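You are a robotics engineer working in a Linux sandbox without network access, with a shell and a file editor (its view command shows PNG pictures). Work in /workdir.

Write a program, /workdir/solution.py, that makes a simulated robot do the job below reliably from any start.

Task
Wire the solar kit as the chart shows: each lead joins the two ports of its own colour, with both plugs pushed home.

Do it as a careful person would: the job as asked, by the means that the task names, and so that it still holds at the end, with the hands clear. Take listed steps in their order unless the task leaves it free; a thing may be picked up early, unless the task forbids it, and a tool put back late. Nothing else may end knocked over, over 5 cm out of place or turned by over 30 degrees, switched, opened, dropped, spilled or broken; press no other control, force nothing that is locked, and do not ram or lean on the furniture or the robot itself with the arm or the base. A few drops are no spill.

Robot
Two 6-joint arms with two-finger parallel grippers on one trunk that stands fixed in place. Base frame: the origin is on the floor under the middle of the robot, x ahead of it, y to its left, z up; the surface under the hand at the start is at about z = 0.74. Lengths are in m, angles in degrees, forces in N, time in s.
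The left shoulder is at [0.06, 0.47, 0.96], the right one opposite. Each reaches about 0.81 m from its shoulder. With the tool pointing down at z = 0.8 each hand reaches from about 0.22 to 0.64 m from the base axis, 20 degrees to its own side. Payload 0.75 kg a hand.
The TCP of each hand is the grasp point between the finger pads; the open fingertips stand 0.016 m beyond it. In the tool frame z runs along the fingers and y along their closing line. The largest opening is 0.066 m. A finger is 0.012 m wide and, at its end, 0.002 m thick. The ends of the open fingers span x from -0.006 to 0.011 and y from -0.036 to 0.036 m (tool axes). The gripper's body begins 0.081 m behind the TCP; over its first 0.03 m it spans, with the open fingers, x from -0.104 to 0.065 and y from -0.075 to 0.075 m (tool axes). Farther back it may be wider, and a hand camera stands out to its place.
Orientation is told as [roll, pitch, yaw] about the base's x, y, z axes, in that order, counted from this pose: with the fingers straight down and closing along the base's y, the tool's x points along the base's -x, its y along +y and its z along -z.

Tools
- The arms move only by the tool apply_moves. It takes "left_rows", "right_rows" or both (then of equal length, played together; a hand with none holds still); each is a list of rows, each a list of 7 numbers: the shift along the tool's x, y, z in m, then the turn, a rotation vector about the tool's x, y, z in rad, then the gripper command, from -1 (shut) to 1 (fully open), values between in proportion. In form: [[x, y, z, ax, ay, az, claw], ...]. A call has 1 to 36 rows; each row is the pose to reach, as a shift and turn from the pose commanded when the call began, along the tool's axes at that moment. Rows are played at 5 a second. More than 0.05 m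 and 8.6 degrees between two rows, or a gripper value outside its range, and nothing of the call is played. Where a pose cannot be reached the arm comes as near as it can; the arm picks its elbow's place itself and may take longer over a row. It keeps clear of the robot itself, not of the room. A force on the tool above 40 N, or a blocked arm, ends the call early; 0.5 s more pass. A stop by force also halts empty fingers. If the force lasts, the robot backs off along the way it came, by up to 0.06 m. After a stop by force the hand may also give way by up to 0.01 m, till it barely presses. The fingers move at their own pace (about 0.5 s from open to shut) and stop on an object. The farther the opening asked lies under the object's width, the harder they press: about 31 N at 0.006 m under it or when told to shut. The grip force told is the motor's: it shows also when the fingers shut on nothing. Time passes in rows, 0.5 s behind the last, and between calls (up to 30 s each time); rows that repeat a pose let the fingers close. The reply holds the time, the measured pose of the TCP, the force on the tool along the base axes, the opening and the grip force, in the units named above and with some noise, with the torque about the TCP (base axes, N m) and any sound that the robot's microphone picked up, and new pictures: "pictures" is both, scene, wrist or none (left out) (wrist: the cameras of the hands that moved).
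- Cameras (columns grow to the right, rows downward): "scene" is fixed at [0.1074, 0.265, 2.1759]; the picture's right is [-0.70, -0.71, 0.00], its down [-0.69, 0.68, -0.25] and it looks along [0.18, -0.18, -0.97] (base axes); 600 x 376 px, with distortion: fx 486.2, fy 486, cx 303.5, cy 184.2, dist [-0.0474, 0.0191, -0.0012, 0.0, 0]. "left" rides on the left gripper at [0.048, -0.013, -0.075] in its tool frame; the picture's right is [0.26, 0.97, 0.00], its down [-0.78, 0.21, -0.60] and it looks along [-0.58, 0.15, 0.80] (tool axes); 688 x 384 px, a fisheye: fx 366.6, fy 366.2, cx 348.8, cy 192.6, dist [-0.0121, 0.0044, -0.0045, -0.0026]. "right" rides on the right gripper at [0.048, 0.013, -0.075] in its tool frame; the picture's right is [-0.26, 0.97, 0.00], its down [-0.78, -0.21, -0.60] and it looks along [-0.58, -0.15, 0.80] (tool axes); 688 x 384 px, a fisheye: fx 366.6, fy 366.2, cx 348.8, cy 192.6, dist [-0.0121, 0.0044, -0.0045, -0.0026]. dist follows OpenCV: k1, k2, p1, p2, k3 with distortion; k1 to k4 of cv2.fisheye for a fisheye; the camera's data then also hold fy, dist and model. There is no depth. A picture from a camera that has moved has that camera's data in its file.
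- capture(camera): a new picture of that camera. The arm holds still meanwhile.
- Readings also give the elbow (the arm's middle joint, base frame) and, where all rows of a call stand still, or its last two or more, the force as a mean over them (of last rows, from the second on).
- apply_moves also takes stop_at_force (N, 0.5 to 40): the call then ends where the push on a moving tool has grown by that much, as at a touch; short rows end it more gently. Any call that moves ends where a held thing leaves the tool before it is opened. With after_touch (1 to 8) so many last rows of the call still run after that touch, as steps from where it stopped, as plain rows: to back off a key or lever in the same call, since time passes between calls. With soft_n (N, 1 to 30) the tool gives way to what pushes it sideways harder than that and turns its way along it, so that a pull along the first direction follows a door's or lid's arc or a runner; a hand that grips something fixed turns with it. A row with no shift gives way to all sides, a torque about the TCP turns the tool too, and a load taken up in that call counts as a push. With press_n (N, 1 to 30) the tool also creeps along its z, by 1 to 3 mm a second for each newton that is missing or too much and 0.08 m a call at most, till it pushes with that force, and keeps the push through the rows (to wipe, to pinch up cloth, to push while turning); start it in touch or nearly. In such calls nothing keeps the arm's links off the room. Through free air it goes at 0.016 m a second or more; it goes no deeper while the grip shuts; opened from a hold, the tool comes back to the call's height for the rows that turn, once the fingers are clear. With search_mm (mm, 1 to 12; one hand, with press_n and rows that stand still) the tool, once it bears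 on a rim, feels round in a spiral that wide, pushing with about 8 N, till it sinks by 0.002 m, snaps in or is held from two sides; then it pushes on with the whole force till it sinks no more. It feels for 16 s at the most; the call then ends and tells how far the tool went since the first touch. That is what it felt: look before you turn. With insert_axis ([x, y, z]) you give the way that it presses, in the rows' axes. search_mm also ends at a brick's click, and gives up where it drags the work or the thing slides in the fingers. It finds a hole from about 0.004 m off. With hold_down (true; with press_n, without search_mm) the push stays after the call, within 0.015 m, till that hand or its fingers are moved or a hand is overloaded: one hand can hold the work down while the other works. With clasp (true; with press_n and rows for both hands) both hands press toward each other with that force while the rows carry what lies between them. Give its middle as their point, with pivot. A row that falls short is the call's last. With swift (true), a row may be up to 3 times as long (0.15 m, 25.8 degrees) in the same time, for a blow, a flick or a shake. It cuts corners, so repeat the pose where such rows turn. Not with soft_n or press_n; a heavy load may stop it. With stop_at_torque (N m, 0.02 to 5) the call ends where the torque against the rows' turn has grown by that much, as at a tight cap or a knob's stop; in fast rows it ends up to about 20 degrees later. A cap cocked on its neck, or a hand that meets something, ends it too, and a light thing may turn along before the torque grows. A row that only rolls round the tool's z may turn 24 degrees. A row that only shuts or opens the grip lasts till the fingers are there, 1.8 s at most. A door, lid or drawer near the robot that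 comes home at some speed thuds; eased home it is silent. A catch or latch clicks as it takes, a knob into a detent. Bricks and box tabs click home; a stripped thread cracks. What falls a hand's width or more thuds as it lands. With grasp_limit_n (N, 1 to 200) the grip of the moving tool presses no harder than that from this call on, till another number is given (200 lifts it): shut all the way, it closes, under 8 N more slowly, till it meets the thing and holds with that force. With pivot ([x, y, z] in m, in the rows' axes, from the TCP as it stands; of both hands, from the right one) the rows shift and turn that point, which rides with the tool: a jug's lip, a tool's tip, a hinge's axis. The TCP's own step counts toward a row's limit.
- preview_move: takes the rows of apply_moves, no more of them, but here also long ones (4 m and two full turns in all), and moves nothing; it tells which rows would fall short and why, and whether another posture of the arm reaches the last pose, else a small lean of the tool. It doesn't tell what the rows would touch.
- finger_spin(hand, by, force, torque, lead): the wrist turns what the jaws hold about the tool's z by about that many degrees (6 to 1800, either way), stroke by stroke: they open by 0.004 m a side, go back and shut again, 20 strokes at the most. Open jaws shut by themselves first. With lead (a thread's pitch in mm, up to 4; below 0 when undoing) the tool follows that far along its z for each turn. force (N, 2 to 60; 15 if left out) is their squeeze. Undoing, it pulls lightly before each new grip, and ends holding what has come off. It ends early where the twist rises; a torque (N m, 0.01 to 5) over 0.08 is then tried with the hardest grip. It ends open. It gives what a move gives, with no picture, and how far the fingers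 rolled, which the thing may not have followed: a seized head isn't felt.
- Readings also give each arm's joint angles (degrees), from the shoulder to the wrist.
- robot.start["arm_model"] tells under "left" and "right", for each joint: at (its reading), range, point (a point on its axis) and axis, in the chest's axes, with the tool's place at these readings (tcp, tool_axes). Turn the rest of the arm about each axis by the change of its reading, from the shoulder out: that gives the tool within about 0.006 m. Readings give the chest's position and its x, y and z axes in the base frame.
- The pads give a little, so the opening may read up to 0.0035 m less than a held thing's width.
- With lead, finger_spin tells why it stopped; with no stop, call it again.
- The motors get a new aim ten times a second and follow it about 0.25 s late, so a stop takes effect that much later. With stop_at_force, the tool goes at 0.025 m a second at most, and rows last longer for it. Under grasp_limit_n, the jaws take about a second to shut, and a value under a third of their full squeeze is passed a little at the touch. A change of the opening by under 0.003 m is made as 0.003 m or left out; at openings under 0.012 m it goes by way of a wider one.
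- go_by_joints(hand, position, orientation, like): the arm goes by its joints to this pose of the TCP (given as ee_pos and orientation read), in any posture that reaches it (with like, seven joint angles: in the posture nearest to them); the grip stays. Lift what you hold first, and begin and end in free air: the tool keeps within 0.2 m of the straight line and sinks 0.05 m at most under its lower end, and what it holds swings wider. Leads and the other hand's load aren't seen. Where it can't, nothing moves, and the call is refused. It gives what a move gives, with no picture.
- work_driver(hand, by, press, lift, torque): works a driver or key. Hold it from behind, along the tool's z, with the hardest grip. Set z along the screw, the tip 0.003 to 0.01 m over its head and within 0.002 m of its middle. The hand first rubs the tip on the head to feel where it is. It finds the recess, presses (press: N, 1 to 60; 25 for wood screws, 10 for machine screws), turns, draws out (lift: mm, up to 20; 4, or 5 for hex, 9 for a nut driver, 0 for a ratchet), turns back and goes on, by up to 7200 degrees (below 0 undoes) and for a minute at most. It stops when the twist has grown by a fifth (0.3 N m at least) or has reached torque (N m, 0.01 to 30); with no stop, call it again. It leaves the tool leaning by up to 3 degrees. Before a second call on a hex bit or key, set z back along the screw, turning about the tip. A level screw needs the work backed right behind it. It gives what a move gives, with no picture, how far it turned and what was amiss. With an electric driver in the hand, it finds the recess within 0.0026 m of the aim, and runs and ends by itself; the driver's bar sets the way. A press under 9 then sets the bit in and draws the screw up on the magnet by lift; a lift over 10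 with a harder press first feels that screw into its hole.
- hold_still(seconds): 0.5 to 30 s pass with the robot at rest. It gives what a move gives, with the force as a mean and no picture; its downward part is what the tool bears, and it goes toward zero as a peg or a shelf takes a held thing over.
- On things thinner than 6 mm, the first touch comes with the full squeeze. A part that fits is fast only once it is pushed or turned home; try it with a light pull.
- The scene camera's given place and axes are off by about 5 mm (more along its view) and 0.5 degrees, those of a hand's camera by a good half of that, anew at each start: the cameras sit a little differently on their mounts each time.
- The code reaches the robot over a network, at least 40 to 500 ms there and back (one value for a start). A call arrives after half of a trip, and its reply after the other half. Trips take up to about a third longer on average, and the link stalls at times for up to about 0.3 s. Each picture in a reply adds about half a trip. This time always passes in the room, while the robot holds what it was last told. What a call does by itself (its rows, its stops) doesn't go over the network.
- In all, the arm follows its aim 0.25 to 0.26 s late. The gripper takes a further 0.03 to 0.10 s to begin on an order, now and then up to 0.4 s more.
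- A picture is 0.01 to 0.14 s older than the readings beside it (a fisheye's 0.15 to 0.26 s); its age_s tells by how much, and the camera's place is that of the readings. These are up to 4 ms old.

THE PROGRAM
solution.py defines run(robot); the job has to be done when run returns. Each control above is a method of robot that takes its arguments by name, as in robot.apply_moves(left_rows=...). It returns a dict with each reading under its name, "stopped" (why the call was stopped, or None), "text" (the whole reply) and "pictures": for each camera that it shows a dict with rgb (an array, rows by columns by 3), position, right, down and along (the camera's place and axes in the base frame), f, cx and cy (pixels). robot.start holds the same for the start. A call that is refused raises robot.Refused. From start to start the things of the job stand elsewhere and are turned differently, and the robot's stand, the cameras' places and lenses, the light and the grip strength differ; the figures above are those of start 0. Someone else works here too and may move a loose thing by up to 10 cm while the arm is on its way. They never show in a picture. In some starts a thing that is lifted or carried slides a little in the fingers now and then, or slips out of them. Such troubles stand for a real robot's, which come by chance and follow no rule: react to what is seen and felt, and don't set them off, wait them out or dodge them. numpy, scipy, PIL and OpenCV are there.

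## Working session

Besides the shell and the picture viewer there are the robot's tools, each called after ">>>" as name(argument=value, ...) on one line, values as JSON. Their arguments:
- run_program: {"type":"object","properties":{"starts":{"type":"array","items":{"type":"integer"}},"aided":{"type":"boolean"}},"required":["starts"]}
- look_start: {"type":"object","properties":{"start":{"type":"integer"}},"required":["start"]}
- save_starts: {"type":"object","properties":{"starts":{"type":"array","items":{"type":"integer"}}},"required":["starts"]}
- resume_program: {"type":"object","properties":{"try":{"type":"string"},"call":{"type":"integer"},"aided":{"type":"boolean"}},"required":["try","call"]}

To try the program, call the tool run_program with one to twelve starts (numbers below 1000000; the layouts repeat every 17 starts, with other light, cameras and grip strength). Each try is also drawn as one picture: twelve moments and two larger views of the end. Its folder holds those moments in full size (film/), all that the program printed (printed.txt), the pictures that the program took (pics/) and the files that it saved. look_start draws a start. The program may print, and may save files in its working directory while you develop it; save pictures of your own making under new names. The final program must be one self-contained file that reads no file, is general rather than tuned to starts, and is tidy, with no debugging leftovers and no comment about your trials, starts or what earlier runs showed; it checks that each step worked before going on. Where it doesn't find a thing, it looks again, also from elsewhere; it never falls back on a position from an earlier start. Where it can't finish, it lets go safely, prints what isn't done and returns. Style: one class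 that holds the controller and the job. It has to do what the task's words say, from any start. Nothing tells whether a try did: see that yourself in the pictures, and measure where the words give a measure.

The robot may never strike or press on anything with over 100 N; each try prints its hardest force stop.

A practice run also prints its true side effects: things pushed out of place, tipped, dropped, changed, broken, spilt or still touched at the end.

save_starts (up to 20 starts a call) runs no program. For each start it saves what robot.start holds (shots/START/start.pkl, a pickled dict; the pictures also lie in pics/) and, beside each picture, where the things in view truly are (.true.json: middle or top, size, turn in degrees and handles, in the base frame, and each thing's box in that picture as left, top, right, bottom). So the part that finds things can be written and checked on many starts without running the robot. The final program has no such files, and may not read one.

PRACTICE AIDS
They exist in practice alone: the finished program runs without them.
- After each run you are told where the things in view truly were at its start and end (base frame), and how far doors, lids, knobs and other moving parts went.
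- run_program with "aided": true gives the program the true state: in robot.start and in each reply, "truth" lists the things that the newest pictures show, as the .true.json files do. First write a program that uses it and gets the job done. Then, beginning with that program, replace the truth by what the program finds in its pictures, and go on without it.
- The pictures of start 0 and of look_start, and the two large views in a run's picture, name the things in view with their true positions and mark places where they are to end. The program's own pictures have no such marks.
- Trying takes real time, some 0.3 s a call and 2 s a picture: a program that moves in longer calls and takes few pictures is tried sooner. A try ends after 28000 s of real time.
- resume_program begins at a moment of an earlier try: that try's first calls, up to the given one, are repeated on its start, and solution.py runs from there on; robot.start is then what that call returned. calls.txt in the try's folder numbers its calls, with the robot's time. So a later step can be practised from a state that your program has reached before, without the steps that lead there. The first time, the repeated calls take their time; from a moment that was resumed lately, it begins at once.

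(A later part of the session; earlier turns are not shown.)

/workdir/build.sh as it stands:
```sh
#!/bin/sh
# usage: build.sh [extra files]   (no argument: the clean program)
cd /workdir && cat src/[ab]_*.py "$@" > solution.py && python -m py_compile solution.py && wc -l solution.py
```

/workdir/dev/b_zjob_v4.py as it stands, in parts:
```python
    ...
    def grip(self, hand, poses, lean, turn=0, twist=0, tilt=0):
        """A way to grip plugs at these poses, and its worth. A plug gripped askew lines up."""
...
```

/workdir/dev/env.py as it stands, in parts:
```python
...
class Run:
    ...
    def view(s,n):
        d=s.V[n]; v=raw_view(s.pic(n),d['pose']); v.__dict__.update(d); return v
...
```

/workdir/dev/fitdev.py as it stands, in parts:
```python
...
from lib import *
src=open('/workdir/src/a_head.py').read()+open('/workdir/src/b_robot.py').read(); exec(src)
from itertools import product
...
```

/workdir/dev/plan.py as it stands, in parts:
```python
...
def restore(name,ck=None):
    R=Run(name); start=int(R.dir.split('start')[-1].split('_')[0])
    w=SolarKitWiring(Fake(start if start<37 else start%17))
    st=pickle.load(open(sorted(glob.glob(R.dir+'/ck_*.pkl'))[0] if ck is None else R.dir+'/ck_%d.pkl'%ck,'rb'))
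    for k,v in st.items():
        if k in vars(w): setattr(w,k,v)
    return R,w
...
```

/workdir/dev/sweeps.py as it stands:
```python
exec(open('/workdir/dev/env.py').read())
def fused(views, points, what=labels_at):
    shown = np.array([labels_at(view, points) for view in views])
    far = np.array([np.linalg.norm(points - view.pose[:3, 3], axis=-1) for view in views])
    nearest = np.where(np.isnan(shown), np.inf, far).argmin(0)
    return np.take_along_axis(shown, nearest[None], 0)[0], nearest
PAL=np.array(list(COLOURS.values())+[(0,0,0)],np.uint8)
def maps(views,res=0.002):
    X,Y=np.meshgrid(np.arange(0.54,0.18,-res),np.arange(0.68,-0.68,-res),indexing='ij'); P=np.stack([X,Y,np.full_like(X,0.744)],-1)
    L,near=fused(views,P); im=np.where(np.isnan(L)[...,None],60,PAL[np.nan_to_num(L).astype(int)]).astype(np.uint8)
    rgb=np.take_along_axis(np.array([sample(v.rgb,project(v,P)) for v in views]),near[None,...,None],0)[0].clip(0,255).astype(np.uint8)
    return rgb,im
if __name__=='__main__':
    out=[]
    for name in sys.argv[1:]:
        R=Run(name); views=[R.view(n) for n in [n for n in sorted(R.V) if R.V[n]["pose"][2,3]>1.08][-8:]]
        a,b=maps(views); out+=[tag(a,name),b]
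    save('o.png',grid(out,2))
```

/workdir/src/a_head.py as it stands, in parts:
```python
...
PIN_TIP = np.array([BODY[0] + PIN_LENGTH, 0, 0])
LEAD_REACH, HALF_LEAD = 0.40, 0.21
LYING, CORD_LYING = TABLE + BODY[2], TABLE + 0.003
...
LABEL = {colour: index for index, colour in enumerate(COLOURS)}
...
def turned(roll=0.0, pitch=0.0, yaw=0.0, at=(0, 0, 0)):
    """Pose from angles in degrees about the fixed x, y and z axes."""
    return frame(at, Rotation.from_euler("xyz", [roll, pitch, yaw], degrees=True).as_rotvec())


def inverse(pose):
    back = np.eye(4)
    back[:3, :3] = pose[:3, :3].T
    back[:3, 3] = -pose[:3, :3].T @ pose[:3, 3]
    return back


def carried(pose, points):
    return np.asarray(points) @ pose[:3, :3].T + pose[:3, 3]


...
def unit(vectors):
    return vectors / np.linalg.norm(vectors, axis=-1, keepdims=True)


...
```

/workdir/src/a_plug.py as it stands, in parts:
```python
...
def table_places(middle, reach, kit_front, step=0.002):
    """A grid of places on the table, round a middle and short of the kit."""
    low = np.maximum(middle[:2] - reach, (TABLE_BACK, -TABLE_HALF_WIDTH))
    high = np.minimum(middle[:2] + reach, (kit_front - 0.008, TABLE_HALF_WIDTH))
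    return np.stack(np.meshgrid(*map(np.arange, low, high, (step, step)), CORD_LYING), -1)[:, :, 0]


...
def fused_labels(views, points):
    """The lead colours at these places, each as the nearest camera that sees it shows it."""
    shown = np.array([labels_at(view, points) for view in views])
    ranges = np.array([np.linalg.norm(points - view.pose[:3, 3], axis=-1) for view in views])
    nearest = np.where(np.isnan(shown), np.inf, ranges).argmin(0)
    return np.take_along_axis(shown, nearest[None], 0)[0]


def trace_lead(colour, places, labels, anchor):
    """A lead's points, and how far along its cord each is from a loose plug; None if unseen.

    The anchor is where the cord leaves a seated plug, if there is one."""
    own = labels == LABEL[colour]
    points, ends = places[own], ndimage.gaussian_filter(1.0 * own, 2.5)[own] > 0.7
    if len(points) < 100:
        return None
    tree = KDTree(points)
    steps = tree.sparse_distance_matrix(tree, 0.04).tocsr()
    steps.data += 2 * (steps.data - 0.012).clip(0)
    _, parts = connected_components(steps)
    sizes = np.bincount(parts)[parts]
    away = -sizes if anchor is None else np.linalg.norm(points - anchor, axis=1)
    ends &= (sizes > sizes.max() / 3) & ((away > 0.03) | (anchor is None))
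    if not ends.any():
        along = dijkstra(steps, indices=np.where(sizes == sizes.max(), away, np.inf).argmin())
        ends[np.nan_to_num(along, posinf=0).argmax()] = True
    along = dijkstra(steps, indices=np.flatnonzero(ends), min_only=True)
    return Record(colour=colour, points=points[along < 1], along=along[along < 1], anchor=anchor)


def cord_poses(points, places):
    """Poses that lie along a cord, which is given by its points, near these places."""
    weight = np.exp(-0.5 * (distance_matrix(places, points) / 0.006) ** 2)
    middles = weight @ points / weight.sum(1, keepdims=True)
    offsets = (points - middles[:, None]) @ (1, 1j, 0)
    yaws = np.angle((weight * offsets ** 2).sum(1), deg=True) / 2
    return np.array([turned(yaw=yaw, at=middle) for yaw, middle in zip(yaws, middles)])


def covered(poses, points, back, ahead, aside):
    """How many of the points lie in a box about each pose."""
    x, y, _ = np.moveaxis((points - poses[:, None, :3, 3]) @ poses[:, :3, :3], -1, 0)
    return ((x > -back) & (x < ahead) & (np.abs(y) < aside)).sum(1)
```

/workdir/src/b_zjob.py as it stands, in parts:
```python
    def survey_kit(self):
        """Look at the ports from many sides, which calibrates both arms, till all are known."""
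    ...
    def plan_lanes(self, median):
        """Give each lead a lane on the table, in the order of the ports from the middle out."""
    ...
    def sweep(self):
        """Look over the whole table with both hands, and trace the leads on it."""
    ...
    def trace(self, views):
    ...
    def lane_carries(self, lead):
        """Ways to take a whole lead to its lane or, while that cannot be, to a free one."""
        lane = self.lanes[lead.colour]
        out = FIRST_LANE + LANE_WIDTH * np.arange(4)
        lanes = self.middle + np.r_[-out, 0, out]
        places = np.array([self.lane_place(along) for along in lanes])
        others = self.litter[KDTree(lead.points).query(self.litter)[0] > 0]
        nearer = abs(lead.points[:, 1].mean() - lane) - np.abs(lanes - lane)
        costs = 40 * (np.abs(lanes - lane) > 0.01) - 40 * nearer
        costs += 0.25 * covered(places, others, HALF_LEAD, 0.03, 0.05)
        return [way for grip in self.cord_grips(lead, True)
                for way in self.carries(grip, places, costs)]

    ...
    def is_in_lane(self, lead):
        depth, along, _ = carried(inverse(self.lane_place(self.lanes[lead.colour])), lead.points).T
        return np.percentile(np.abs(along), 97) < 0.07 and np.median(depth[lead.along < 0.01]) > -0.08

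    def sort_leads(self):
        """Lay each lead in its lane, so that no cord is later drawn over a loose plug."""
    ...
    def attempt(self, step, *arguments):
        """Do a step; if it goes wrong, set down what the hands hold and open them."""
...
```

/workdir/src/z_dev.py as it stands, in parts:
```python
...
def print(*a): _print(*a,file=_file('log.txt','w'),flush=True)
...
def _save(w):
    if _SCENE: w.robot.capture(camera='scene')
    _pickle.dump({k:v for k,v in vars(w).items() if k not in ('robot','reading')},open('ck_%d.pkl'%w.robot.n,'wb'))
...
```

View /workdir/dev/o.png

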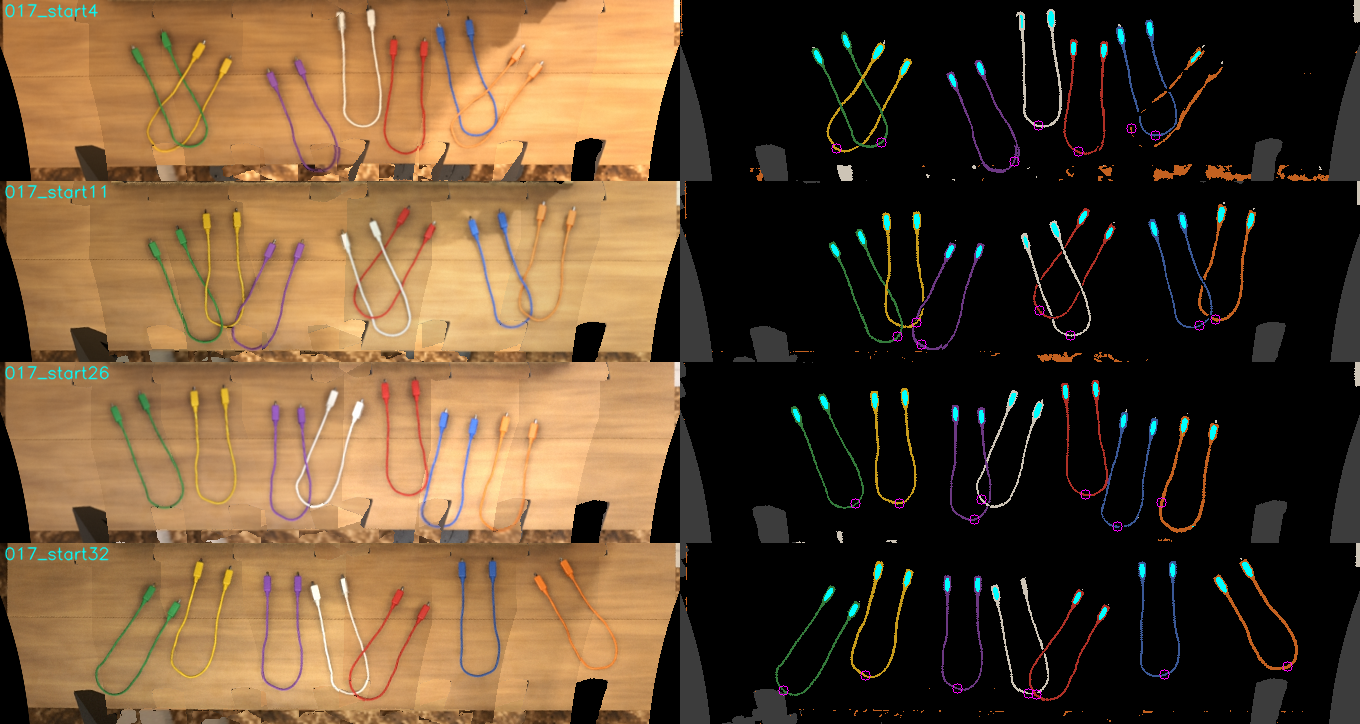

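```bash
cd /workdir && python - <<'EOF'
s=open('src/a_plug.py').read()
a=s.index("def trace_lead("); b=s.index("def cord_poses(")
s=s[:a]+'''def areas(mask):
    """For each cell of a mask the size of the patch that it belongs to."""
    patches, _ = ndimage.label(mask, np.ones((3, 3)))
    return np.bincount(patches.ravel())[patches] * mask


def trace_lead(colour, places, labels, anchor):
    """A lead's points, and how far along its cord each is from a loose plug; None if unseen.

    The anchor is where the cord leaves a seated plug, if there is one."""
    own = areas(labels == LABEL[colour]) >= 10
    points, bulk = places[own], areas(ndimage.gaussian_filter(1.0 * own, 2.5) > 0.7)[own]
    if len(points) < 100:
        return None
    tree = KDTree(points)
    steps = tree.sparse_distance_matrix(tree, 0.04).tocsr()
    steps.data += 2 * (steps.data - 0.012).clip(0)
    _, parts = connected_components(steps)
    sizes = np.bincount(parts)[parts]
    away = -sizes if anchor is None else np.linalg.norm(points - anchor, axis=1)
    bulk *= (sizes > sizes.max() / 3) & ((away > 0.03) | (anchor is None))
    ends = bulk > max(bulk.max() / 3, 8)
    if not ends.any():
        along = dijkstra(steps, indices=np.where(sizes == sizes.max(), away, np.inf).argmin())
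        ends[np.nan_to_num(along, posinf=0).argmax()] = True
    along = dijkstra(steps, indices=np.flatnonzero(ends), min_only=True)
    return Record(colour=colour, points=points[along < 1], along=along[along < 1], anchor=anchor)


'''+s[b:]
open('src/a_plug.py','w').write(s)
s=open('src/a_head.py').read()
s=s.replace("LEAD_REACH, HALF_LEAD = 0.40, 0.21","LEAD_REACH, HALF_LEAD = 0.40, 0.217")
open('src/a_head.py','w').write(s)
EOF
cat > dev/sortsim.py <<'EOF'
exec(open('/workdir/dev/plan.py').read().split("if __name__=='__main__':\n    out=[]\n    for name in sys.argv[1:]:\n        R,w")[0])
def canonical(place):
    im=np.zeros((130,60),np.uint8)
    pts=np.array([[20,15],[18,70],[20,105],[30,115],[40,105],[42,70],[40,15]]); cv2.polylines(im,[pts],False,1,2)
    for x in (20,40): cv2.rectangle(im,(x-3,5),(x+3,21),1,-1)
    r,c=np.nonzero(im); return carried(place,np.c_[(13-r)*0.002,(30-c)*0.002,0*r])
for name in sys.argv[1:]:
    R,w=restore(name); w.lanes={}; w.whereabouts={}; w.bad_spots=np.zeros((0,3))
    w.plan_lanes(np.median([p.along for p in w.ports if p.seen>1]))
    views=[R.view(n) for n in [n for n in sorted(R.V) if R.V[n]["pose"][2,3]>1.08][-8:]]
    places = table_places(np.zeros(2), 1.0, w.face[0, 3] - 0.004); L=fused_labels(views,places); seq=[]
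    fused_labels_=fused_labels; fused_labels=lambda v,p:L
    w.sweep=lambda:w.trace(None)
    def carry(way):
        c=way.grip.lead.colour; L[L==LABEL[c]]=-1
        pinch=way.route[-1]@inverse(way.grip.grasp)@way.grip.pinch
        a,b=way.route[-1][:3,3],way.route[3][:3,3]; yaw=np.degrees(np.arctan2(*(b-a)[[1,0]]))
        P=canonical(turned(yaw=yaw,at=(*(a[:2]+0.2*unit((b-a)[:2])),0.743)))
        i=np.round((P[:,:2]-places[0,0,:2])/0.002).astype(int); ok=(i>=0).all(1)&(i[:,0]<L.shape[1])&(i[:,1]<L.shape[0]); i=i[ok]
        over=(L[i[:,1],i[:,0]]>=0).sum(); L[i[:,1],i[:,0]]=LABEL[c]
        seq.append('%s%s>%.0f(%.0f%s)'%(way.grip.hand[0],c[0].upper(),a[1]*100,way.worth,'!' if over else ''))
    w.carry=carry; t=time.time(); w.sort_leads(); w.sweep(); fused_labels=fused_labels_
    print(name,len(seq),' '.join(seq),'left:',[c for c,l in w.leads.items() if not w.is_in_lane(l)],'%.0fs'%(time.time()-t),flush=True)
EOF
(python dev/sortsim.py 017_start4 017_start11 017_start26 017_start32 017_start29 > /tmp/a.txt 2>&1 &  python dev/sortsim.py 017_start36 017_start27 017_start30 017_start14 017_start33 > /tmp/b.txt 2>&1; wait); cat /tmp/a.txt /tmp/b.txt
```

```text
017_start4 8 rP>-50(32) lW>13(20) lG>-0(-16) lY>38(15) lR>26(24) rO>-12(21) rB>-36(19) rG>-25(22) left: [] 22s
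017_start11 10 lR>48(-24) rW>-2(-29) rO>-12(24) rP>-50(24) rB>-38(14) lW>13(17) lG>-1(-22) lY>36(17) rG>-26(22) lR>25(20) left: [] 27s
017_start26 8 rP>-50(30) lW>14(17) lG>-1(-16) lY>36(19) lR>26(25) rO>-11(-2) rB>-36(15) rG>-26(22) left: [] 21s
017_start32 14 rB>-36(-18) rP>-26(-16) lW>13(16) lR>1(-25) rO>-12(26) rP>-50(21) lY>25(-27) lG>37(-26) lG>35(-27) lY>47(-29) lR>26(21) lG>1(-16) lY>38(17) rG>-25(22) left: [] 37s
017_start29 11 rB>-24(-25) lR>50(-26) rO>-13(18!) rB>-38(16) lP>13(-29) rP>-50(34) lW>13(11) lG>0(-14) lY>36(18) rG>-25(22) lR>25(22) left: [] 32s
017_start36 8 rP>-50(32) lW>13(14) lG>-0(-13) lY>37(16) lR>25(18) rO>-11(-10) rB>-37(19) rG>-26(23) left: [] 22s
017_start27 9 lR>49(-25) rO>-14(23) rP>-50(30) rB>-38(15) lW>14(-25!) lG>-1(-19) lY>35(14) rG>-26(22) lR>26(22) left: [] 24s
017_start30 9 rP>-50(34) lR>48(-24) rO>-12(22) rB>-38(14) lW>14(-31!) lG>-1(-21) lY>36(18) rG>-26(22) lR>26(21) left: [] 26s
017_start14 9 rO>-37(-24) rP>-50(27) lW>13(18) lG>0(-14) lY>37(15) lR>26(26) rO>-14(2!) rB>-35(14) rG>-26(23) left: [] 26s
017_start33 15 lY>24(-25) rR>-13(-26) lP>13(-27) rW>-0(-28) rB>-25(-28) rO>-37(-26) rP>-50(33) lW>14(18) lG>35(-30) lG>1(-16) lY>35(18) lR>26(25) rO>-14(20) rB>-36(17) rG>-26(22) left: [] 49s
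```

```bash
cd /workdir && python - <<'EOF'
s=open('src/b_zjob.py').read()
s=s.replace('''        costs = 40 * (np.abs(lanes - lane) > 0.01) - 40 * nearer
''','''        taken = np.abs(lanes[:, None] - list(self.lanes.values())).min(1) < 0.01
        costs = (40 + 20 * taken) * (np.abs(lanes - lane) > 0.01) - 40 * nearer
''')
open('src/b_zjob.py','w').write(s)
EOF
(python dev/sortsim.py 017_start32 017_start29 > /tmp/a.txt 2>&1 &  python dev/sortsim.py  017_start33 017_start14 > /tmp/b.txt 2>&1; wait); cat /tmp/a.txt /tmp/b.txt; ./build.sh src/z_dev.py
```

```text
017_start32 9 rB>-36(-18) lG>50(-31) lY>36(17) lR>26(24) rO>-12(26) rP>-50(32) lW>13(16) lG>1(-11) rG>-25(22) left: [] 24s
017_start29 15 lR>50(-26) rO>-13(-0!) rB>-36(17!) lW>-0(-36!) lR>47(-28) lW>1(-31) lR>47(-28) rW>-1(-31!) lP>13(-47) rP>-50(34) lW>14(17) lG>0(-14) lY>36(18) rG>-25(22) lR>23(20) left: [] 43s
017_start33 12 lY>48(-28) lR>26(25) rO>-13(23) rP>-49(34) lW>13(18) rB>-37(17) lY>47(-31) lY>47(-31) lG>35(-50) lG>1(-16) rG>-26(22) lY>35(16) left: [] 28s
017_start14 9 lR>50(-25) rO>-13(5) rP>-50(27) lW>13(18) rB>-35(14) lG>0(-14) lY>37(15) rG>-26(23) lR>24(22) left: [] 25s
1607 solution.py
```

```bash
cd /workdir && python - <<'EOF'
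s=open('src/b_zjob.py').read()
s=s.replace('''        nearer = abs(lead.points[:, 1].mean() - lane) - np.abs(lanes - lane)
        taken = np.abs(lanes[:, None] - list(self.lanes.values())).min(1) < 0.01
        costs = (40 + 20 * taken) * (np.abs(lanes - lane) > 0.01) - 40 * nearer
        costs += 0.25 * covered(places, others, HALF_LEAD, 0.03, 0.05)
''','''        now, amiss = lead.points[:, 1].mean(), np.abs(lanes - lane)
        taken = np.abs(lanes[:, None] - list(self.lanes.values())).min(1) < 0.01
        costs = (amiss > 0.01) * (40 + 20 * taken + 60 * (np.abs(lanes - now) < 0.04))
        costs = costs + 40 * (amiss - abs(now - lane))
        costs += 0.25 * covered(places, others, HALF_LEAD, 0.03, 0.05)
''')
open('src/b_zjob.py','w').write(s)
EOF
cat > dev/x7.py <<'EOF'
def experiment(w):
    if not w.ports: w.survey_kit()
    w.attempt(w.sort_leads); w._sorted=True; _save(w)
EOF
./build.sh src/z_dev.py dev/x7.py
```

```text
1611 solution.py
```

>>> run_program(starts=[4,11,26,32], aided=true)

```text
start 4: the program ran to its end; ended at 275 s after 160 calls; force stops 1, the hardest at 47 N; side effects: none; picture: runs/018_start4/film.png
truly, at the start (base frame, m): yellow lead middle [0.309, 0.317, 0.743]; yellow plug middle [0.431, 0.279, 0.747], turned -121.0 degrees; yellow plug middle [0.4, 0.226, 0.747], turned -117.0 degrees; red lead middle [0.306, -0.133, 0.743]; red plug middle [0.433, -0.111, 0.747], turned -93.0 degrees; red plug middle [0.429, -0.171, 0.747], turned -93.0 degrees; white lead middle [0.364, -0.045, 0.743]; white plug middle [0.487, -0.007, 0.747], turned -86.0 degrees; white plug middle [0.491, -0.067, 0.747], turned -86.0 degrees; orange lead middle [0.309, -0.296, 0.744]; orange plug middle [0.421,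 -0.357, 0.747], turned -128.0 degrees; orange plug middle [0.389, -0.393, 0.747], turned -129.0 degrees; green lead middle [0.324, 0.32, 0.745]; green plug middle [0.422, 0.402, 0.747], turned -63.0 degrees; green plug middle [0.453, 0.344, 0.747], turned -68.0 degrees; blue lead middle [0.344, -0.264, 0.743]
truly, at the end (base frame, m): yellow lead middle [0.299, 0.31, 0.743]; yellow plug middle [0.414, 0.272, 0.747], turned -124.0 degrees; yellow plug middle [0.4, 0.226, 0.747], turned -117.0 degrees; red lead middle [0.306, -0.133, 0.743]; red plug middle [0.433, -0.111, 0.747], turned -93.0 degrees; red plug middle [0.429, -0.171, 0.747], turned -93.0 degrees; white lead middle [0.301, 0.128, 0.743]; white plug middle [0.422, 0.156, 0.747], turned -91.0 degrees; white plug middle [0.427, 0.126, 0.747], turned -78.0 degrees; orange lead middle [0.309, -0.296, 0.744]; orange plug middle [0.421, -0.357, 0.747], turned -128.0 degrees; orange plug middle [0.389, -0.393, 0.747], turned -129.0 degrees; green lead middle [0.303, -0.01, 0.743]; green plug middle [0.435, 0.013, 0.747], turned -93.0 degrees; green plug middle [0.419, -0.06, 0.747], turned -98.0 degrees; blue lead middle [0.344, -0.264, 0.743]
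wired 0 t 273 steps 0

start 11: the program ran to its end; ended at 923 s after 542 calls; force stops 13, the hardest at 60 N; side effects: none; picture: runs/018_start11/film.png
truly, at the start (base frame, m): yellow lead middle [0.337, 0.234, 0.745]; yellow plug middle [0.46, 0.27, 0.747], turned -84.0 degrees; yellow plug middle [0.463, 0.21, 0.747], turned -87.0 degrees; red lead middle [0.347, -0.085, 0.744]; red plug middle [0.47, -0.122, 0.747], turned -121.0 degrees; red plug middle [0.439, -0.174, 0.747], turned -117.0 degrees; white lead middle [0.316, -0.081, 0.745]; white plug middle [0.422, -0.007, 0.747], turned -72.0 degrees; white plug middle [0.444, -0.066, 0.747], turned -68.0 degrees; orange lead middle [0.35, -0.403, 0.744]; orange plug middle [0.477, -0.398, 0.747], turned -101.0 degrees; orange plug middle [0.467, -0.457, 0.747], turned -103.0 degrees; green lead middle [0.303, 0.295, 0.745]; green plug middle [0.404, 0.374, 0.747], turned -64.0 degrees; green plug middle [0.43, 0.32, 0.747], turned -68.0 degrees; blue lead middle [0.335, -0.327, 0.744]
truly, at the end (base frame, m): yellow lead middle [0.305, 0.015, 0.745]; yellow plug middle [0.4, -0.028, 0.747], turned 81.0 degrees; yellow plug middle [0.437, -0.019, 0.747], turned 59.0 degrees; red lead middle [0.291, 0.229, 0.743]; red plug middle [0.385, 0.286, 0.747], turned -76.0 degrees; red plug middle [0.433, 0.241, 0.747], turned -77.0 degrees; white lead middle [0.307, 0.132, 0.743]; white plug middle [0.423, 0.169, 0.747], turned -89.0 degrees; white plug middle [0.44, 0.109, 0.747], turned -90.0 degrees; orange lead middle [0.355, -0.108, 0.743]; orange plug middle [0.475, -0.162, 0.747], turned -124.0 degrees; orange plug middle [0.442, -0.19, 0.747], turned -116.0 degrees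; green lead middle [0.305, -0.246, 0.743]; green plug middle [0.442, -0.228, 0.747], turned -95.0 degrees; green plug middle [0.415, -0.287, 0.747], turned -90.0 degrees; blue lead middle [0.3, -0.365, 0.743]
wired 0 t 922 steps 0

start 26: the program ran to its end; ended at 746 s after 458 calls; force stops 7, the hardest at 75 N; side effects: none; picture: runs/018_start26/film.png
truly, at the start (base frame, m): yellow lead middle [0.34, 0.251, 0.743]; yellow plug middle [0.462, 0.291, 0.747], turned -86.0 degrees; yellow plug middle [0.467, 0.231, 0.747], turned -86.0 degrees; red lead middle [0.355, -0.132, 0.743]; red plug middle [0.477, -0.092, 0.747], turned -85.0 degrees; red plug middle [0.482, -0.152, 0.747], turned -85.0 degrees; white lead middle [0.333, 0.032, 0.744]; white plug middle [0.462, 0.018, 0.747], turned -110.0 degrees; white plug middle [0.44, -0.038, 0.747], turned -112.0 degrees; orange lead middle [0.283, -0.331, 0.743]; orange plug middle [0.411, -0.329, 0.747], turned -103.0 degrees; orange plug middle [0.398, -0.387, 0.747], turned -103.0 degrees; green lead middle [0.331, 0.37, 0.743]; green plug middle [0.433, 0.447, 0.747], turned -66.0 degrees; green plug middle [0.458, 0.392, 0.747], turned -66.0 degrees; blue lead middle [0.291, -0.212, 0.743]
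truly, at the end (base frame, m): yellow lead middle [0.296, 0.364, 0.743]; yellow plug middle [0.421, 0.4, 0.747], turned -90.0 degrees; yellow plug middle [0.421, 0.332, 0.747], turned -89.0 degrees; red lead middle [0.304, 0.258, 0.743]; red plug middle [0.419, 0.296, 0.747], turned -89.0 degrees; red plug middle [0.437, 0.218, 0.747], turned -98.0 degrees; white lead middle [0.293, 0.108, 0.743]; white plug middle [0.409, 0.138, 0.747], turned -83.0 degrees; white plug middle [0.423, 0.122, 0.747], turned -77.0 degrees; orange lead middle [0.299, -0.125, 0.746]; orange plug middle [0.422, -0.138, 0.747], turned -99.0 degrees; orange plug middle [0.42, -0.157, 0.747], turned -105.0 degrees; green lead middle [0.312, -0.246, 0.747]; green plug middle [0.395, -0.203, 0.747], turned -51.0 degrees; green plug middle [0.452, -0.201, 0.75], turned -81.0 degrees; blue lead middle [0.318, -0.353, 0.743]
wired 0 t 744 steps 0

start 32: the program ran to its end; ended at 936 s after 523 calls; force stops 8, the hardest at 59 N; side effects: none; picture: runs/018_start32/film.png
truly, at the start (base frame, m): yellow lead middle [0.35, 0.287, 0.743]; yellow plug middle [0.479, 0.286, 0.747], turned -104.0 degrees; yellow plug middle [0.464, 0.227, 0.747], turned -104.0 degrees; red lead middle [0.303, -0.079, 0.744]; red plug middle [0.426, -0.114, 0.747], turned -118.0 degrees; red plug middle [0.397, -0.165, 0.747], turned -120.0 degrees; white lead middle [0.321, -0.008, 0.743]; white plug middle [0.435, 0.052, 0.747], turned -76.0 degrees; white plug middle [0.449, -0.006, 0.747], turned -77.0 degrees; orange lead middle [0.363, -0.49, 0.743]; orange plug middle [0.454, -0.4, 0.747], turned -59.0 degrees; orange plug middle [0.485, -0.451, 0.747], turned -59.0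 degrees; green lead middle [0.309, 0.424, 0.743]; green plug middle [0.432, 0.385, 0.747], turned -121.0 degrees; green plug middle [0.401, 0.334, 0.747], turned -121.0 degrees; blue lead middle [0.356, -0.276, 0.743]
truly, at the end (base frame, m): yellow lead middle [0.297, 0.366, 0.743]; yellow plug middle [0.422, 0.407, 0.747], turned -87.0 degrees; yellow plug middle [0.42, 0.339, 0.747], turned -85.0 degrees; red lead middle [0.307, 0.228, 0.743]; red plug middle [0.441, 0.196, 0.747], turned -108.0 degrees; red plug middle [0.409, 0.186, 0.747], turned -103.0 degrees; white lead middle [0.296, 0.135, 0.743]; white plug middle [0.409, 0.114, 0.747], turned -121.0 degrees; white plug middle [0.42, 0.089, 0.747], turned -102.0 degrees; orange lead middle [0.303, -0.128, 0.743]; orange plug middle [0.426, -0.096, 0.747], turned -87.0 degrees; orange plug middle [0.428, -0.138, 0.747], turned -81.0 degrees; green lead middle [0.305, 0.014, 0.743]; green plug middle [0.433, -0.031, 0.747], turned -113.0 degrees; green plug middle [0.412, 0.009, 0.747], turned -94.0 degrees; blue lead middle [0.304, -0.357, 0.743]
wired 0 t 934 steps 0
```

```bash
cd /workdir; for r in 018_start4 018_start26; do echo == $r; cut -c1-200 runs/$r/log.txt; done
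```

```text
== 018_start4
Fri Jan  1 23:38:57 2027
 42    58 CAL 92 [543.7   0.  782. ] 0.39 yel389/8 red281/10 whi189/5 yel112/8 red76/8 whi40/5 ora4/3 gre-31/3 blu-67/5 pur-103/8 ora-170/4 gre-250/7 blu-333/11 pur-408/7
 55    73   sweep ora(421,-346|301) whi(501,-34|217) gre(443,376|217) red(442,-137|215) blu(477,-232|219) yel(422,259|214) pur(391,107|194)
 56    73 CARRY right purple at [216.  13.] 30 len 242 to [ 241. -497.] worth 7.0/32.4
 62    88      set_fingers r P[237.   5. 754.] miss[-5.8  0.4 -7.5] F[ -2. -10.  17.] op 2.3 
 69   113      set_fingers r P[ 253. -490.  756.] miss[-12.5  -6.9  -4.8] F[12.  8. 26.] op 22.5 
 83   129   sweep ora(426,-349|426) whi(501,-35|219) gre(443,376|217) red(442,-136|215) blu(476,-230|219) yel(421,259|212) pur(439,-514|232*)
 84   129 CARRY left white at [289. -42.] 1 len 242 to [230. 130.] worth 10.0/19.7
 90   146      set_fingers l P[290. -39. 754.] miss[-2.2 -0.6 -0.3] F[-6. 14.  6.] op 2.3 
 97   167      set_fingers l P[227. 130. 758.] miss[ 3.1 -0.4 -0.9] F[-6.  8.  5.] op 24.8 
111   184   sweep ora(331,-259|407) whi(432,145|215*) gre(442,377|217) red(443,-137|217) blu(476,-233|219) yel(422,259|213) pur(439,-514|233*)
112   184 CARRY left green at [251. 286.] 26 len 242 to [230.  -8.] worth 8.4/-17.5
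119   204      set_fingers l P[260. 276. 757.] miss[-4.5  0.3 -5. ] F[ 2. -1. 21.] op 2.3 
126   227      set_fingers l P[223.  -7. 759.] miss[ 7.5 -0.7 -3.6] F[ 4. -8. 12.] op 23.5 
140   244   sweep ora(341,-350|277) whi(432,145|215*) gre(437,-20|218) red(442,-137|217) blu(477,-233|217) yel(413,254|215) pur(438,-514|231*)
141   244 CARRY left yellow at [229. 353.] -28 len 242 to [227. 380.] worth 6.1/13.6
146   258      close_in l P[242. 365. 757.] miss[-3.6 -0.7 -6.9] F[1. 0. 3.] op 19.3 ['stopped in row 2 (left hand): force 47 N ']
the left hand was stopped on its way
159   273   sweep ora(406,-372|305) whi(431,145|215*) gre(436,-22|218) red(441,-137|215) blu(477,-233|219) yel(413,255|214) pur(439,-514|226*)
Traceback (most recent call last):
  File "solution.py", line 1602, in run
    try: globals().get('experiment',(lambda w:(getattr(w,'_sorted',0) or w.attempt(w.sort_leads),w.wire_all(),w.park('left'),w.park('right'))) if w.ports else SolarKitWiring.run)(w)
         ~~~~~~~~~~~~~~~~~~~~~~~~~~~~~~~~~~~~~~~~~~~~~~~~~~~~~~~~~~~~~~~~~~~~~~~~~~~~~~~~~~~~~~~~~~~~~~~~~~~~~~~~~~~~~~~~~~~~~~~~~~~~~~~~~~~~~~~~~~~~~~~~~~~~~~~~~~~~~~~~~~~~~~~~~^^^
  File "solution.py", line 1611, in experiment
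    w.attempt(w.sort_leads); w._sorted=True; _save(w)
    ~~~~~~~~~^^^^^^^^^^^^^^
  File "solution.py", line 1424, in attempt
    step(*arguments)
    ~~~~^^^^^^^^^^^^
  File "solution.py", line 1130, in sort_leads
    for way in self.lane_carries(lead)]
               ~~~~~~~~~~~~~~~~~^^^^^^
  File "solution.py", line 1066, in lane_carries
    return [way for grip in self.cord_grips(lead, True)
                            ~~~~~~~~~~~~~~~^^^^^^^^^^^^
  File "solution.py", line 1008, in cord_grips
    costs += 0.25 * covered(spots, self.litter, 0.012, 0.012, 0.017)
                    ~~~~~~~^^^^^^^^^^^^^^^^^^^^^^^^^^^^^^^^^^^^^^^^^
  File "solution.py", line 630, in covered
    x, y, _ = np.moveaxis((points - poses[:, None, :3, 3]) @ poses[:, :3, :3], -1, 0)
                                    ~~~~~^^^^^^^^^^^^^^^^
IndexError: too many indices for array: array is 1-dimensional, but 3 were indexed

159   273 CAL 92 [543.7   0.  782. ] 0.39 yel389/8 red281/10 whi189/5 yel112/8 red76/8 whi40/5 ora4/3 gre-31/3 blu-67/5 pur-103/8 ora-170/4 gre-250/7 blu-333/11 pur-408/7
Fri Jan  1 23:45:04 2027 cpu 32 wired 0
== 018_start26
Fri Jan  1 23:38:57 2027
 21    26 CAL 51 [538.3   0.  782. ] 0.12 yel386/4 red278/4 whi186/3 yel109/4 red73/3 whi37/3 ora1/4 gre-35/2 blu-70/5 pur-106/3 ora-173/2 gre-254/4 blu-336/6 pur-410/4
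 34    40   sweep ora(413,-327|334) whi(458,-6|223) gre(447,419|216) red(483,-121|216) blu(416,-235|216) yel(466,262|214) pur(433,104|216)
 35    40 CARRY right purple at [225. 102.] 0 len 242 to [ 227. -495.] worth 3.7/30.1
 40    51      close_in r P[238.  88. 762.] miss[ -8.1   3.7 -11.2] F[ 7. 12.  1.] op 19.8 ['stopped in row 3 (right hand): force 40 N ']
the right hand was stopped on its way
 53    62   sweep ora(407,-355|201) whi(454,-9|217) gre(447,419|216) red(482,-121|214) blu(415,-238|217) yel(466,262|213) pur(433,105|215)
 54    62 CARRY right purple at [228.  86.] 7 len 242 to [ 231. -498.] worth 6.0/31.9
 61    82      set_fingers r P[245.  74. 758.] miss[-7.8  0.1 -7.2] F[-0. -8. 12.] op 2.1 
 68   106      set_fingers r P[ 229. -497.  760.] miss[ 1.7 -0.8 -7.1] F[-3.  1. -1.] op 13.5 ['stopped in row 1 (right hand): force 75 N ']
 82   122   sweep ora(413,-328|497) whi(434,-6|287) gre(448,419|217) red(483,-121|216) blu(415,-237|217) yel(467,261|214) pur(430,-510|233*)
 83   122 CARRY left white at [252. -16.] 7 len 242 to [228. 125.] worth 10.0/18.7
the white cord is not where it was
 99   146   sweep ora(407,-354|198) whi(432,-3|203) gre(447,419|218) red(483,-122|215) blu(416,-238|217) yel(466,261|214) pur(430,-509|231*)
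100   146 CARRY left white at [234.  16.] -6 len 242 to [235. 131.] worth 8.5/17.4
107   164      set_fingers l P[250.  23. 757.] miss[-2.4 -2.1 -5.9] F[-1.  7. 16.] op 2.7 
114   186      set_fingers l P[236. 132. 757.] miss[-1.7 -1.  -2. ] F[-1.  1.  2.] op 24.6 
128   200   sweep ora(407,-355|198) whi(417,131|212*) gre(447,420|217) red(483,-120|215) blu(415,-238|218) yel(467,262|214) pur(431,-509|230*)
129   200 CARRY left green at [253. 337.] 23 len 242 to [225.  -9.] worth 8.5/-15.7
135   219      close_in l P[258. 326. 758.] miss[-1.   1.6 -6.6] F[ 1. -1.  6.] op 19.9 ['stopped in row 2 (left hand): force 46 N ']
the left hand was stopped on its way
148   234   sweep ora(406,-354|198) whi(418,131|218*) gre(447,420|218) red(482,-122|214) blu(416,-238|217) yel(466,261|214) pur(430,-510|229*)
149   234 CARRY left green at [263. 324.] 30 len 242 to [229.  -2.] worth 9.6/-14.2
156   250      set_fingers l P[266. 326. 757.] miss[-1.6 -4.5 -2.8] F[-2.  8. 30.] op 2.5 
163   273      set_fingers l P[223.  -3. 761.] miss[ 6.   1.6 -5.2] F[-3.  2.  6.] op 24.4 
177   286   sweep ora(406,-355|198) whi(418,131|215*) gre(431,29|470) red(482,-121|214) blu(415,-238|216) yel(466,261|214) pur(430,-510|231*)
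178   286 CARRY left yellow at [258. 246.] 4 len 242 to [225. 368.] worth 10.0/18.7
185   305      set_fingers l P[259. 250. 757.] miss[-0.1 -1.2 -2.7] F[-5.  5. 18.] op 2.3 
192   326      set_fingers l P[215. 369. 760.] miss[ 9.8 -1.2 -2.9] F[-4.  0. 18.] op 22.7 
206   342   sweep ora(413,-327|540) whi(418,131|217*) gre(431,3|219) red(482,-121|215) blu(415,-239|217) yel(421,365|214*) pur(431,-509|229*)
207   342 CARRY left red at [ 274. -138.] 5 len 242 to [225. 259.] worth 7.0/24.9
214   358      set_fingers l P[ 278. -127.  759.] miss[-4.1  2.2 -9.9] F[-8. 20. 13.] op 2.2 
221   381      set_fingers l P[224. 261. 763.] miss[  1.   -2.  -11.3] F[-6.  8. 19.] op 22.1 
235   395   sweep ora(406,-355|198) whi(418,131|215*) gre(431,3|218) red(430,257|216*) blu(416,-237|222) yel(422,366|214*) pur(431,-509|231*)
236   395 CARRY right orange at [ 215. -294.] -21 len 242 to [ 228. -112.] worth 4.6/-1.8
241   409      close_in r P[ 233. -276.  764.] miss[ -9.6  -7.4 -15.1] F[-4. -3.  6.] op 20.0 ['stopped in row 3 (right hand): force 60 N ']
the right hand was stopped on its way
254   424   sweep ora(413,-356|211) whi(418,131|214*) gre(431,3|218) red(430,258|216*) blu(416,-236|216) yel(422,366|214*) pur(430,-509|225*)
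255   424 CARRY right orange at [ 213. -337.] -2 len 242 to [ 229. -133.] worth 3.7/0.8
261   437      close_in r P[ 228. -347.  762.] miss[ -6.1   1.5 -11. ] F[-2.  0.  4.] op 19.5 ['stopped in row 2 (right hand): force 50 N ']
the right hand was stopped on its way
274   450   sweep ora(413,-355|213) whi(418,131|215*) gre(431,3|218) red(429,259|215*) blu(417,-235|217) yel(421,365|213*) pur(430,-510|228*)
275   450 CARRY right orange at [ 231. -291.] -26 len 242 to [ 232. -112.] worth 8.5/2.9
282   465      set_fingers r P[ 245. -280.  757.] miss[-2.2 -2.1 -6. ] F[ 2.  2. 27.] op 2.9 
289   486      set_fingers r P[ 230. -110.  760.] miss[ 1.7 -1.2 -7.8] F[-2. -3. 20.] op 24.4 
303   500   sweep ora(422,-87|214*) whi(418,130|214*) gre(431,3|218) red(429,258|214*) blu(416,-236|232) yel(422,365|216*) pur(430,-510|227*)
304   500 CARRY right blue at [ 212. -193.] -12 len 242 to [ 228. -361.] worth 5.2/15.1
311   514      set_fingers r P[ 222. -192.  758.] miss[-3.1  0.4 -5.1] F[ 5. -2. 20.] op 0.0 
the fingers did not get the blue cord alone
312   516      set_fingers r P[ 215. -191.  761.] miss[ 4.  -0.4 -8. ] F[-1. -4. 33.] op 22.2 
326   529   sweep ora(422,-85|213*) whi(417,131|216*) gre(430,3|217) red(430,258|216*) blu(415,-235|223) yel(421,365|214*) pur(431,-509|227*)
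327   529 CARRY right blue at [ 216. -178.] -19 len 242 to [ 228. -349.] worth 4.6/13.8
334   545      set_fingers r P[ 236. -160.  756.] miss[-10.7  -3.  -10.3] F[10.  6. 29.] op 3.5 
341   565      set_fingers r P[ 232. -347.  762.] miss[-3.7 -2.3 -8.9] F[ 2. -2.  1.] op 18.9 ['stopped in row 1 (right hand): force 55 N ']
355   579   sweep ora(441,-299|212) whi(418,131|215*) gre(431,3|217) red(429,258|215*) blu(443,-328|217*) yel(421,365|212*) pur(430,-509|225*)
356   579 CARRY right orange at [ 233. -342.] 12 len 242 to [ 226. -139.] worth 6.1/17.0
362   595      close_in r P[ 240. -357.  759.] miss[-2.1  1.2 -8.4] F[-3. -0.  2.] op 19.8 ['stopped in row 2 (right hand): force 51 N ']
the right hand was stopped on its way
375   610   sweep ora(440,-299|210) whi(417,131|216*) gre(431,3|218) red(430,258|216*) blu(444,-329|219*) yel(421,365|214*) pur(431,-509|225*)
376   610 CARRY right orange at [ 248. -357.] 20 len 242 to [ 228. -125.] worth 9.0/19.6
383   626      set_fingers r P[ 250. -359.  757.] miss[ 0.5 -0.3 -2.6] F[-1.  1. 27.] op 2.3 
390   648      set_fingers r P[ 226. -137.  758.] miss[ 2.3 11.8 -1.6] F[-1. -9. 14.] op 22.4 
404   662   sweep ora(423,-146|209*) whi(417,131|216*) gre(430,3|217) red(430,258|215*) blu(443,-326|218*) yel(422,365|214*) pur(430,-509|227*)
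405   662 CARRY right green at [220.  15.] -3 len 242 to [ 228. -242.] worth 5.2/18.5
412   678      set_fingers r P[231.  16. 756.] miss[-4.5  0.6 -3.1] F[4. 5. 9.] op 0.0 
the fingers did not get the green cord alone
413   679      set_fingers r P[220.  17. 761.] miss[ 6.6 -0.5 -8.4] F[ 0. -2. 18.] op 23.1 
427   693   sweep ora(424,-146|210*) whi(418,131|215*) gre(397,5|180) red(430,258|216*) blu(442,-325|220*) yel(421,365|214*) pur(430,-510|228*)
428   693 CARRY right green at [216.  47.] -18 len 242 to [ 236. -239.] worth 6.1/19.5
435   708      set_fingers r P[235.  44. 758.] miss[-4.2  1.9 -7.2] F[ -4. -13.  14.] op 2.0 
442   730      set_fingers r P[ 238. -234.  760.] miss[-1.9 -5.2 -4.9] F[-3.  3.  5.] op 24.1 
456   744   sweep ora(423,-145|208*) whi(418,131|216*) gre(426,-200|188*) red(430,259|217*) blu(444,-328|219*) yel(421,365|214*) pur(429,-510|226*)
457   744 CAL 51 [538.3   0.  782. ] 0.12 yel386/4 red278/4 whi186/3 yel109/4 red73/3 whi37/3 ora1/4 gre-35/2 blu-70/5 pur-106/3 ora-173/2 gre-254/4 blu-336/6 pur-410/4
Fri Jan  1 23:54:36 2027 cpu 70 wired 0
```

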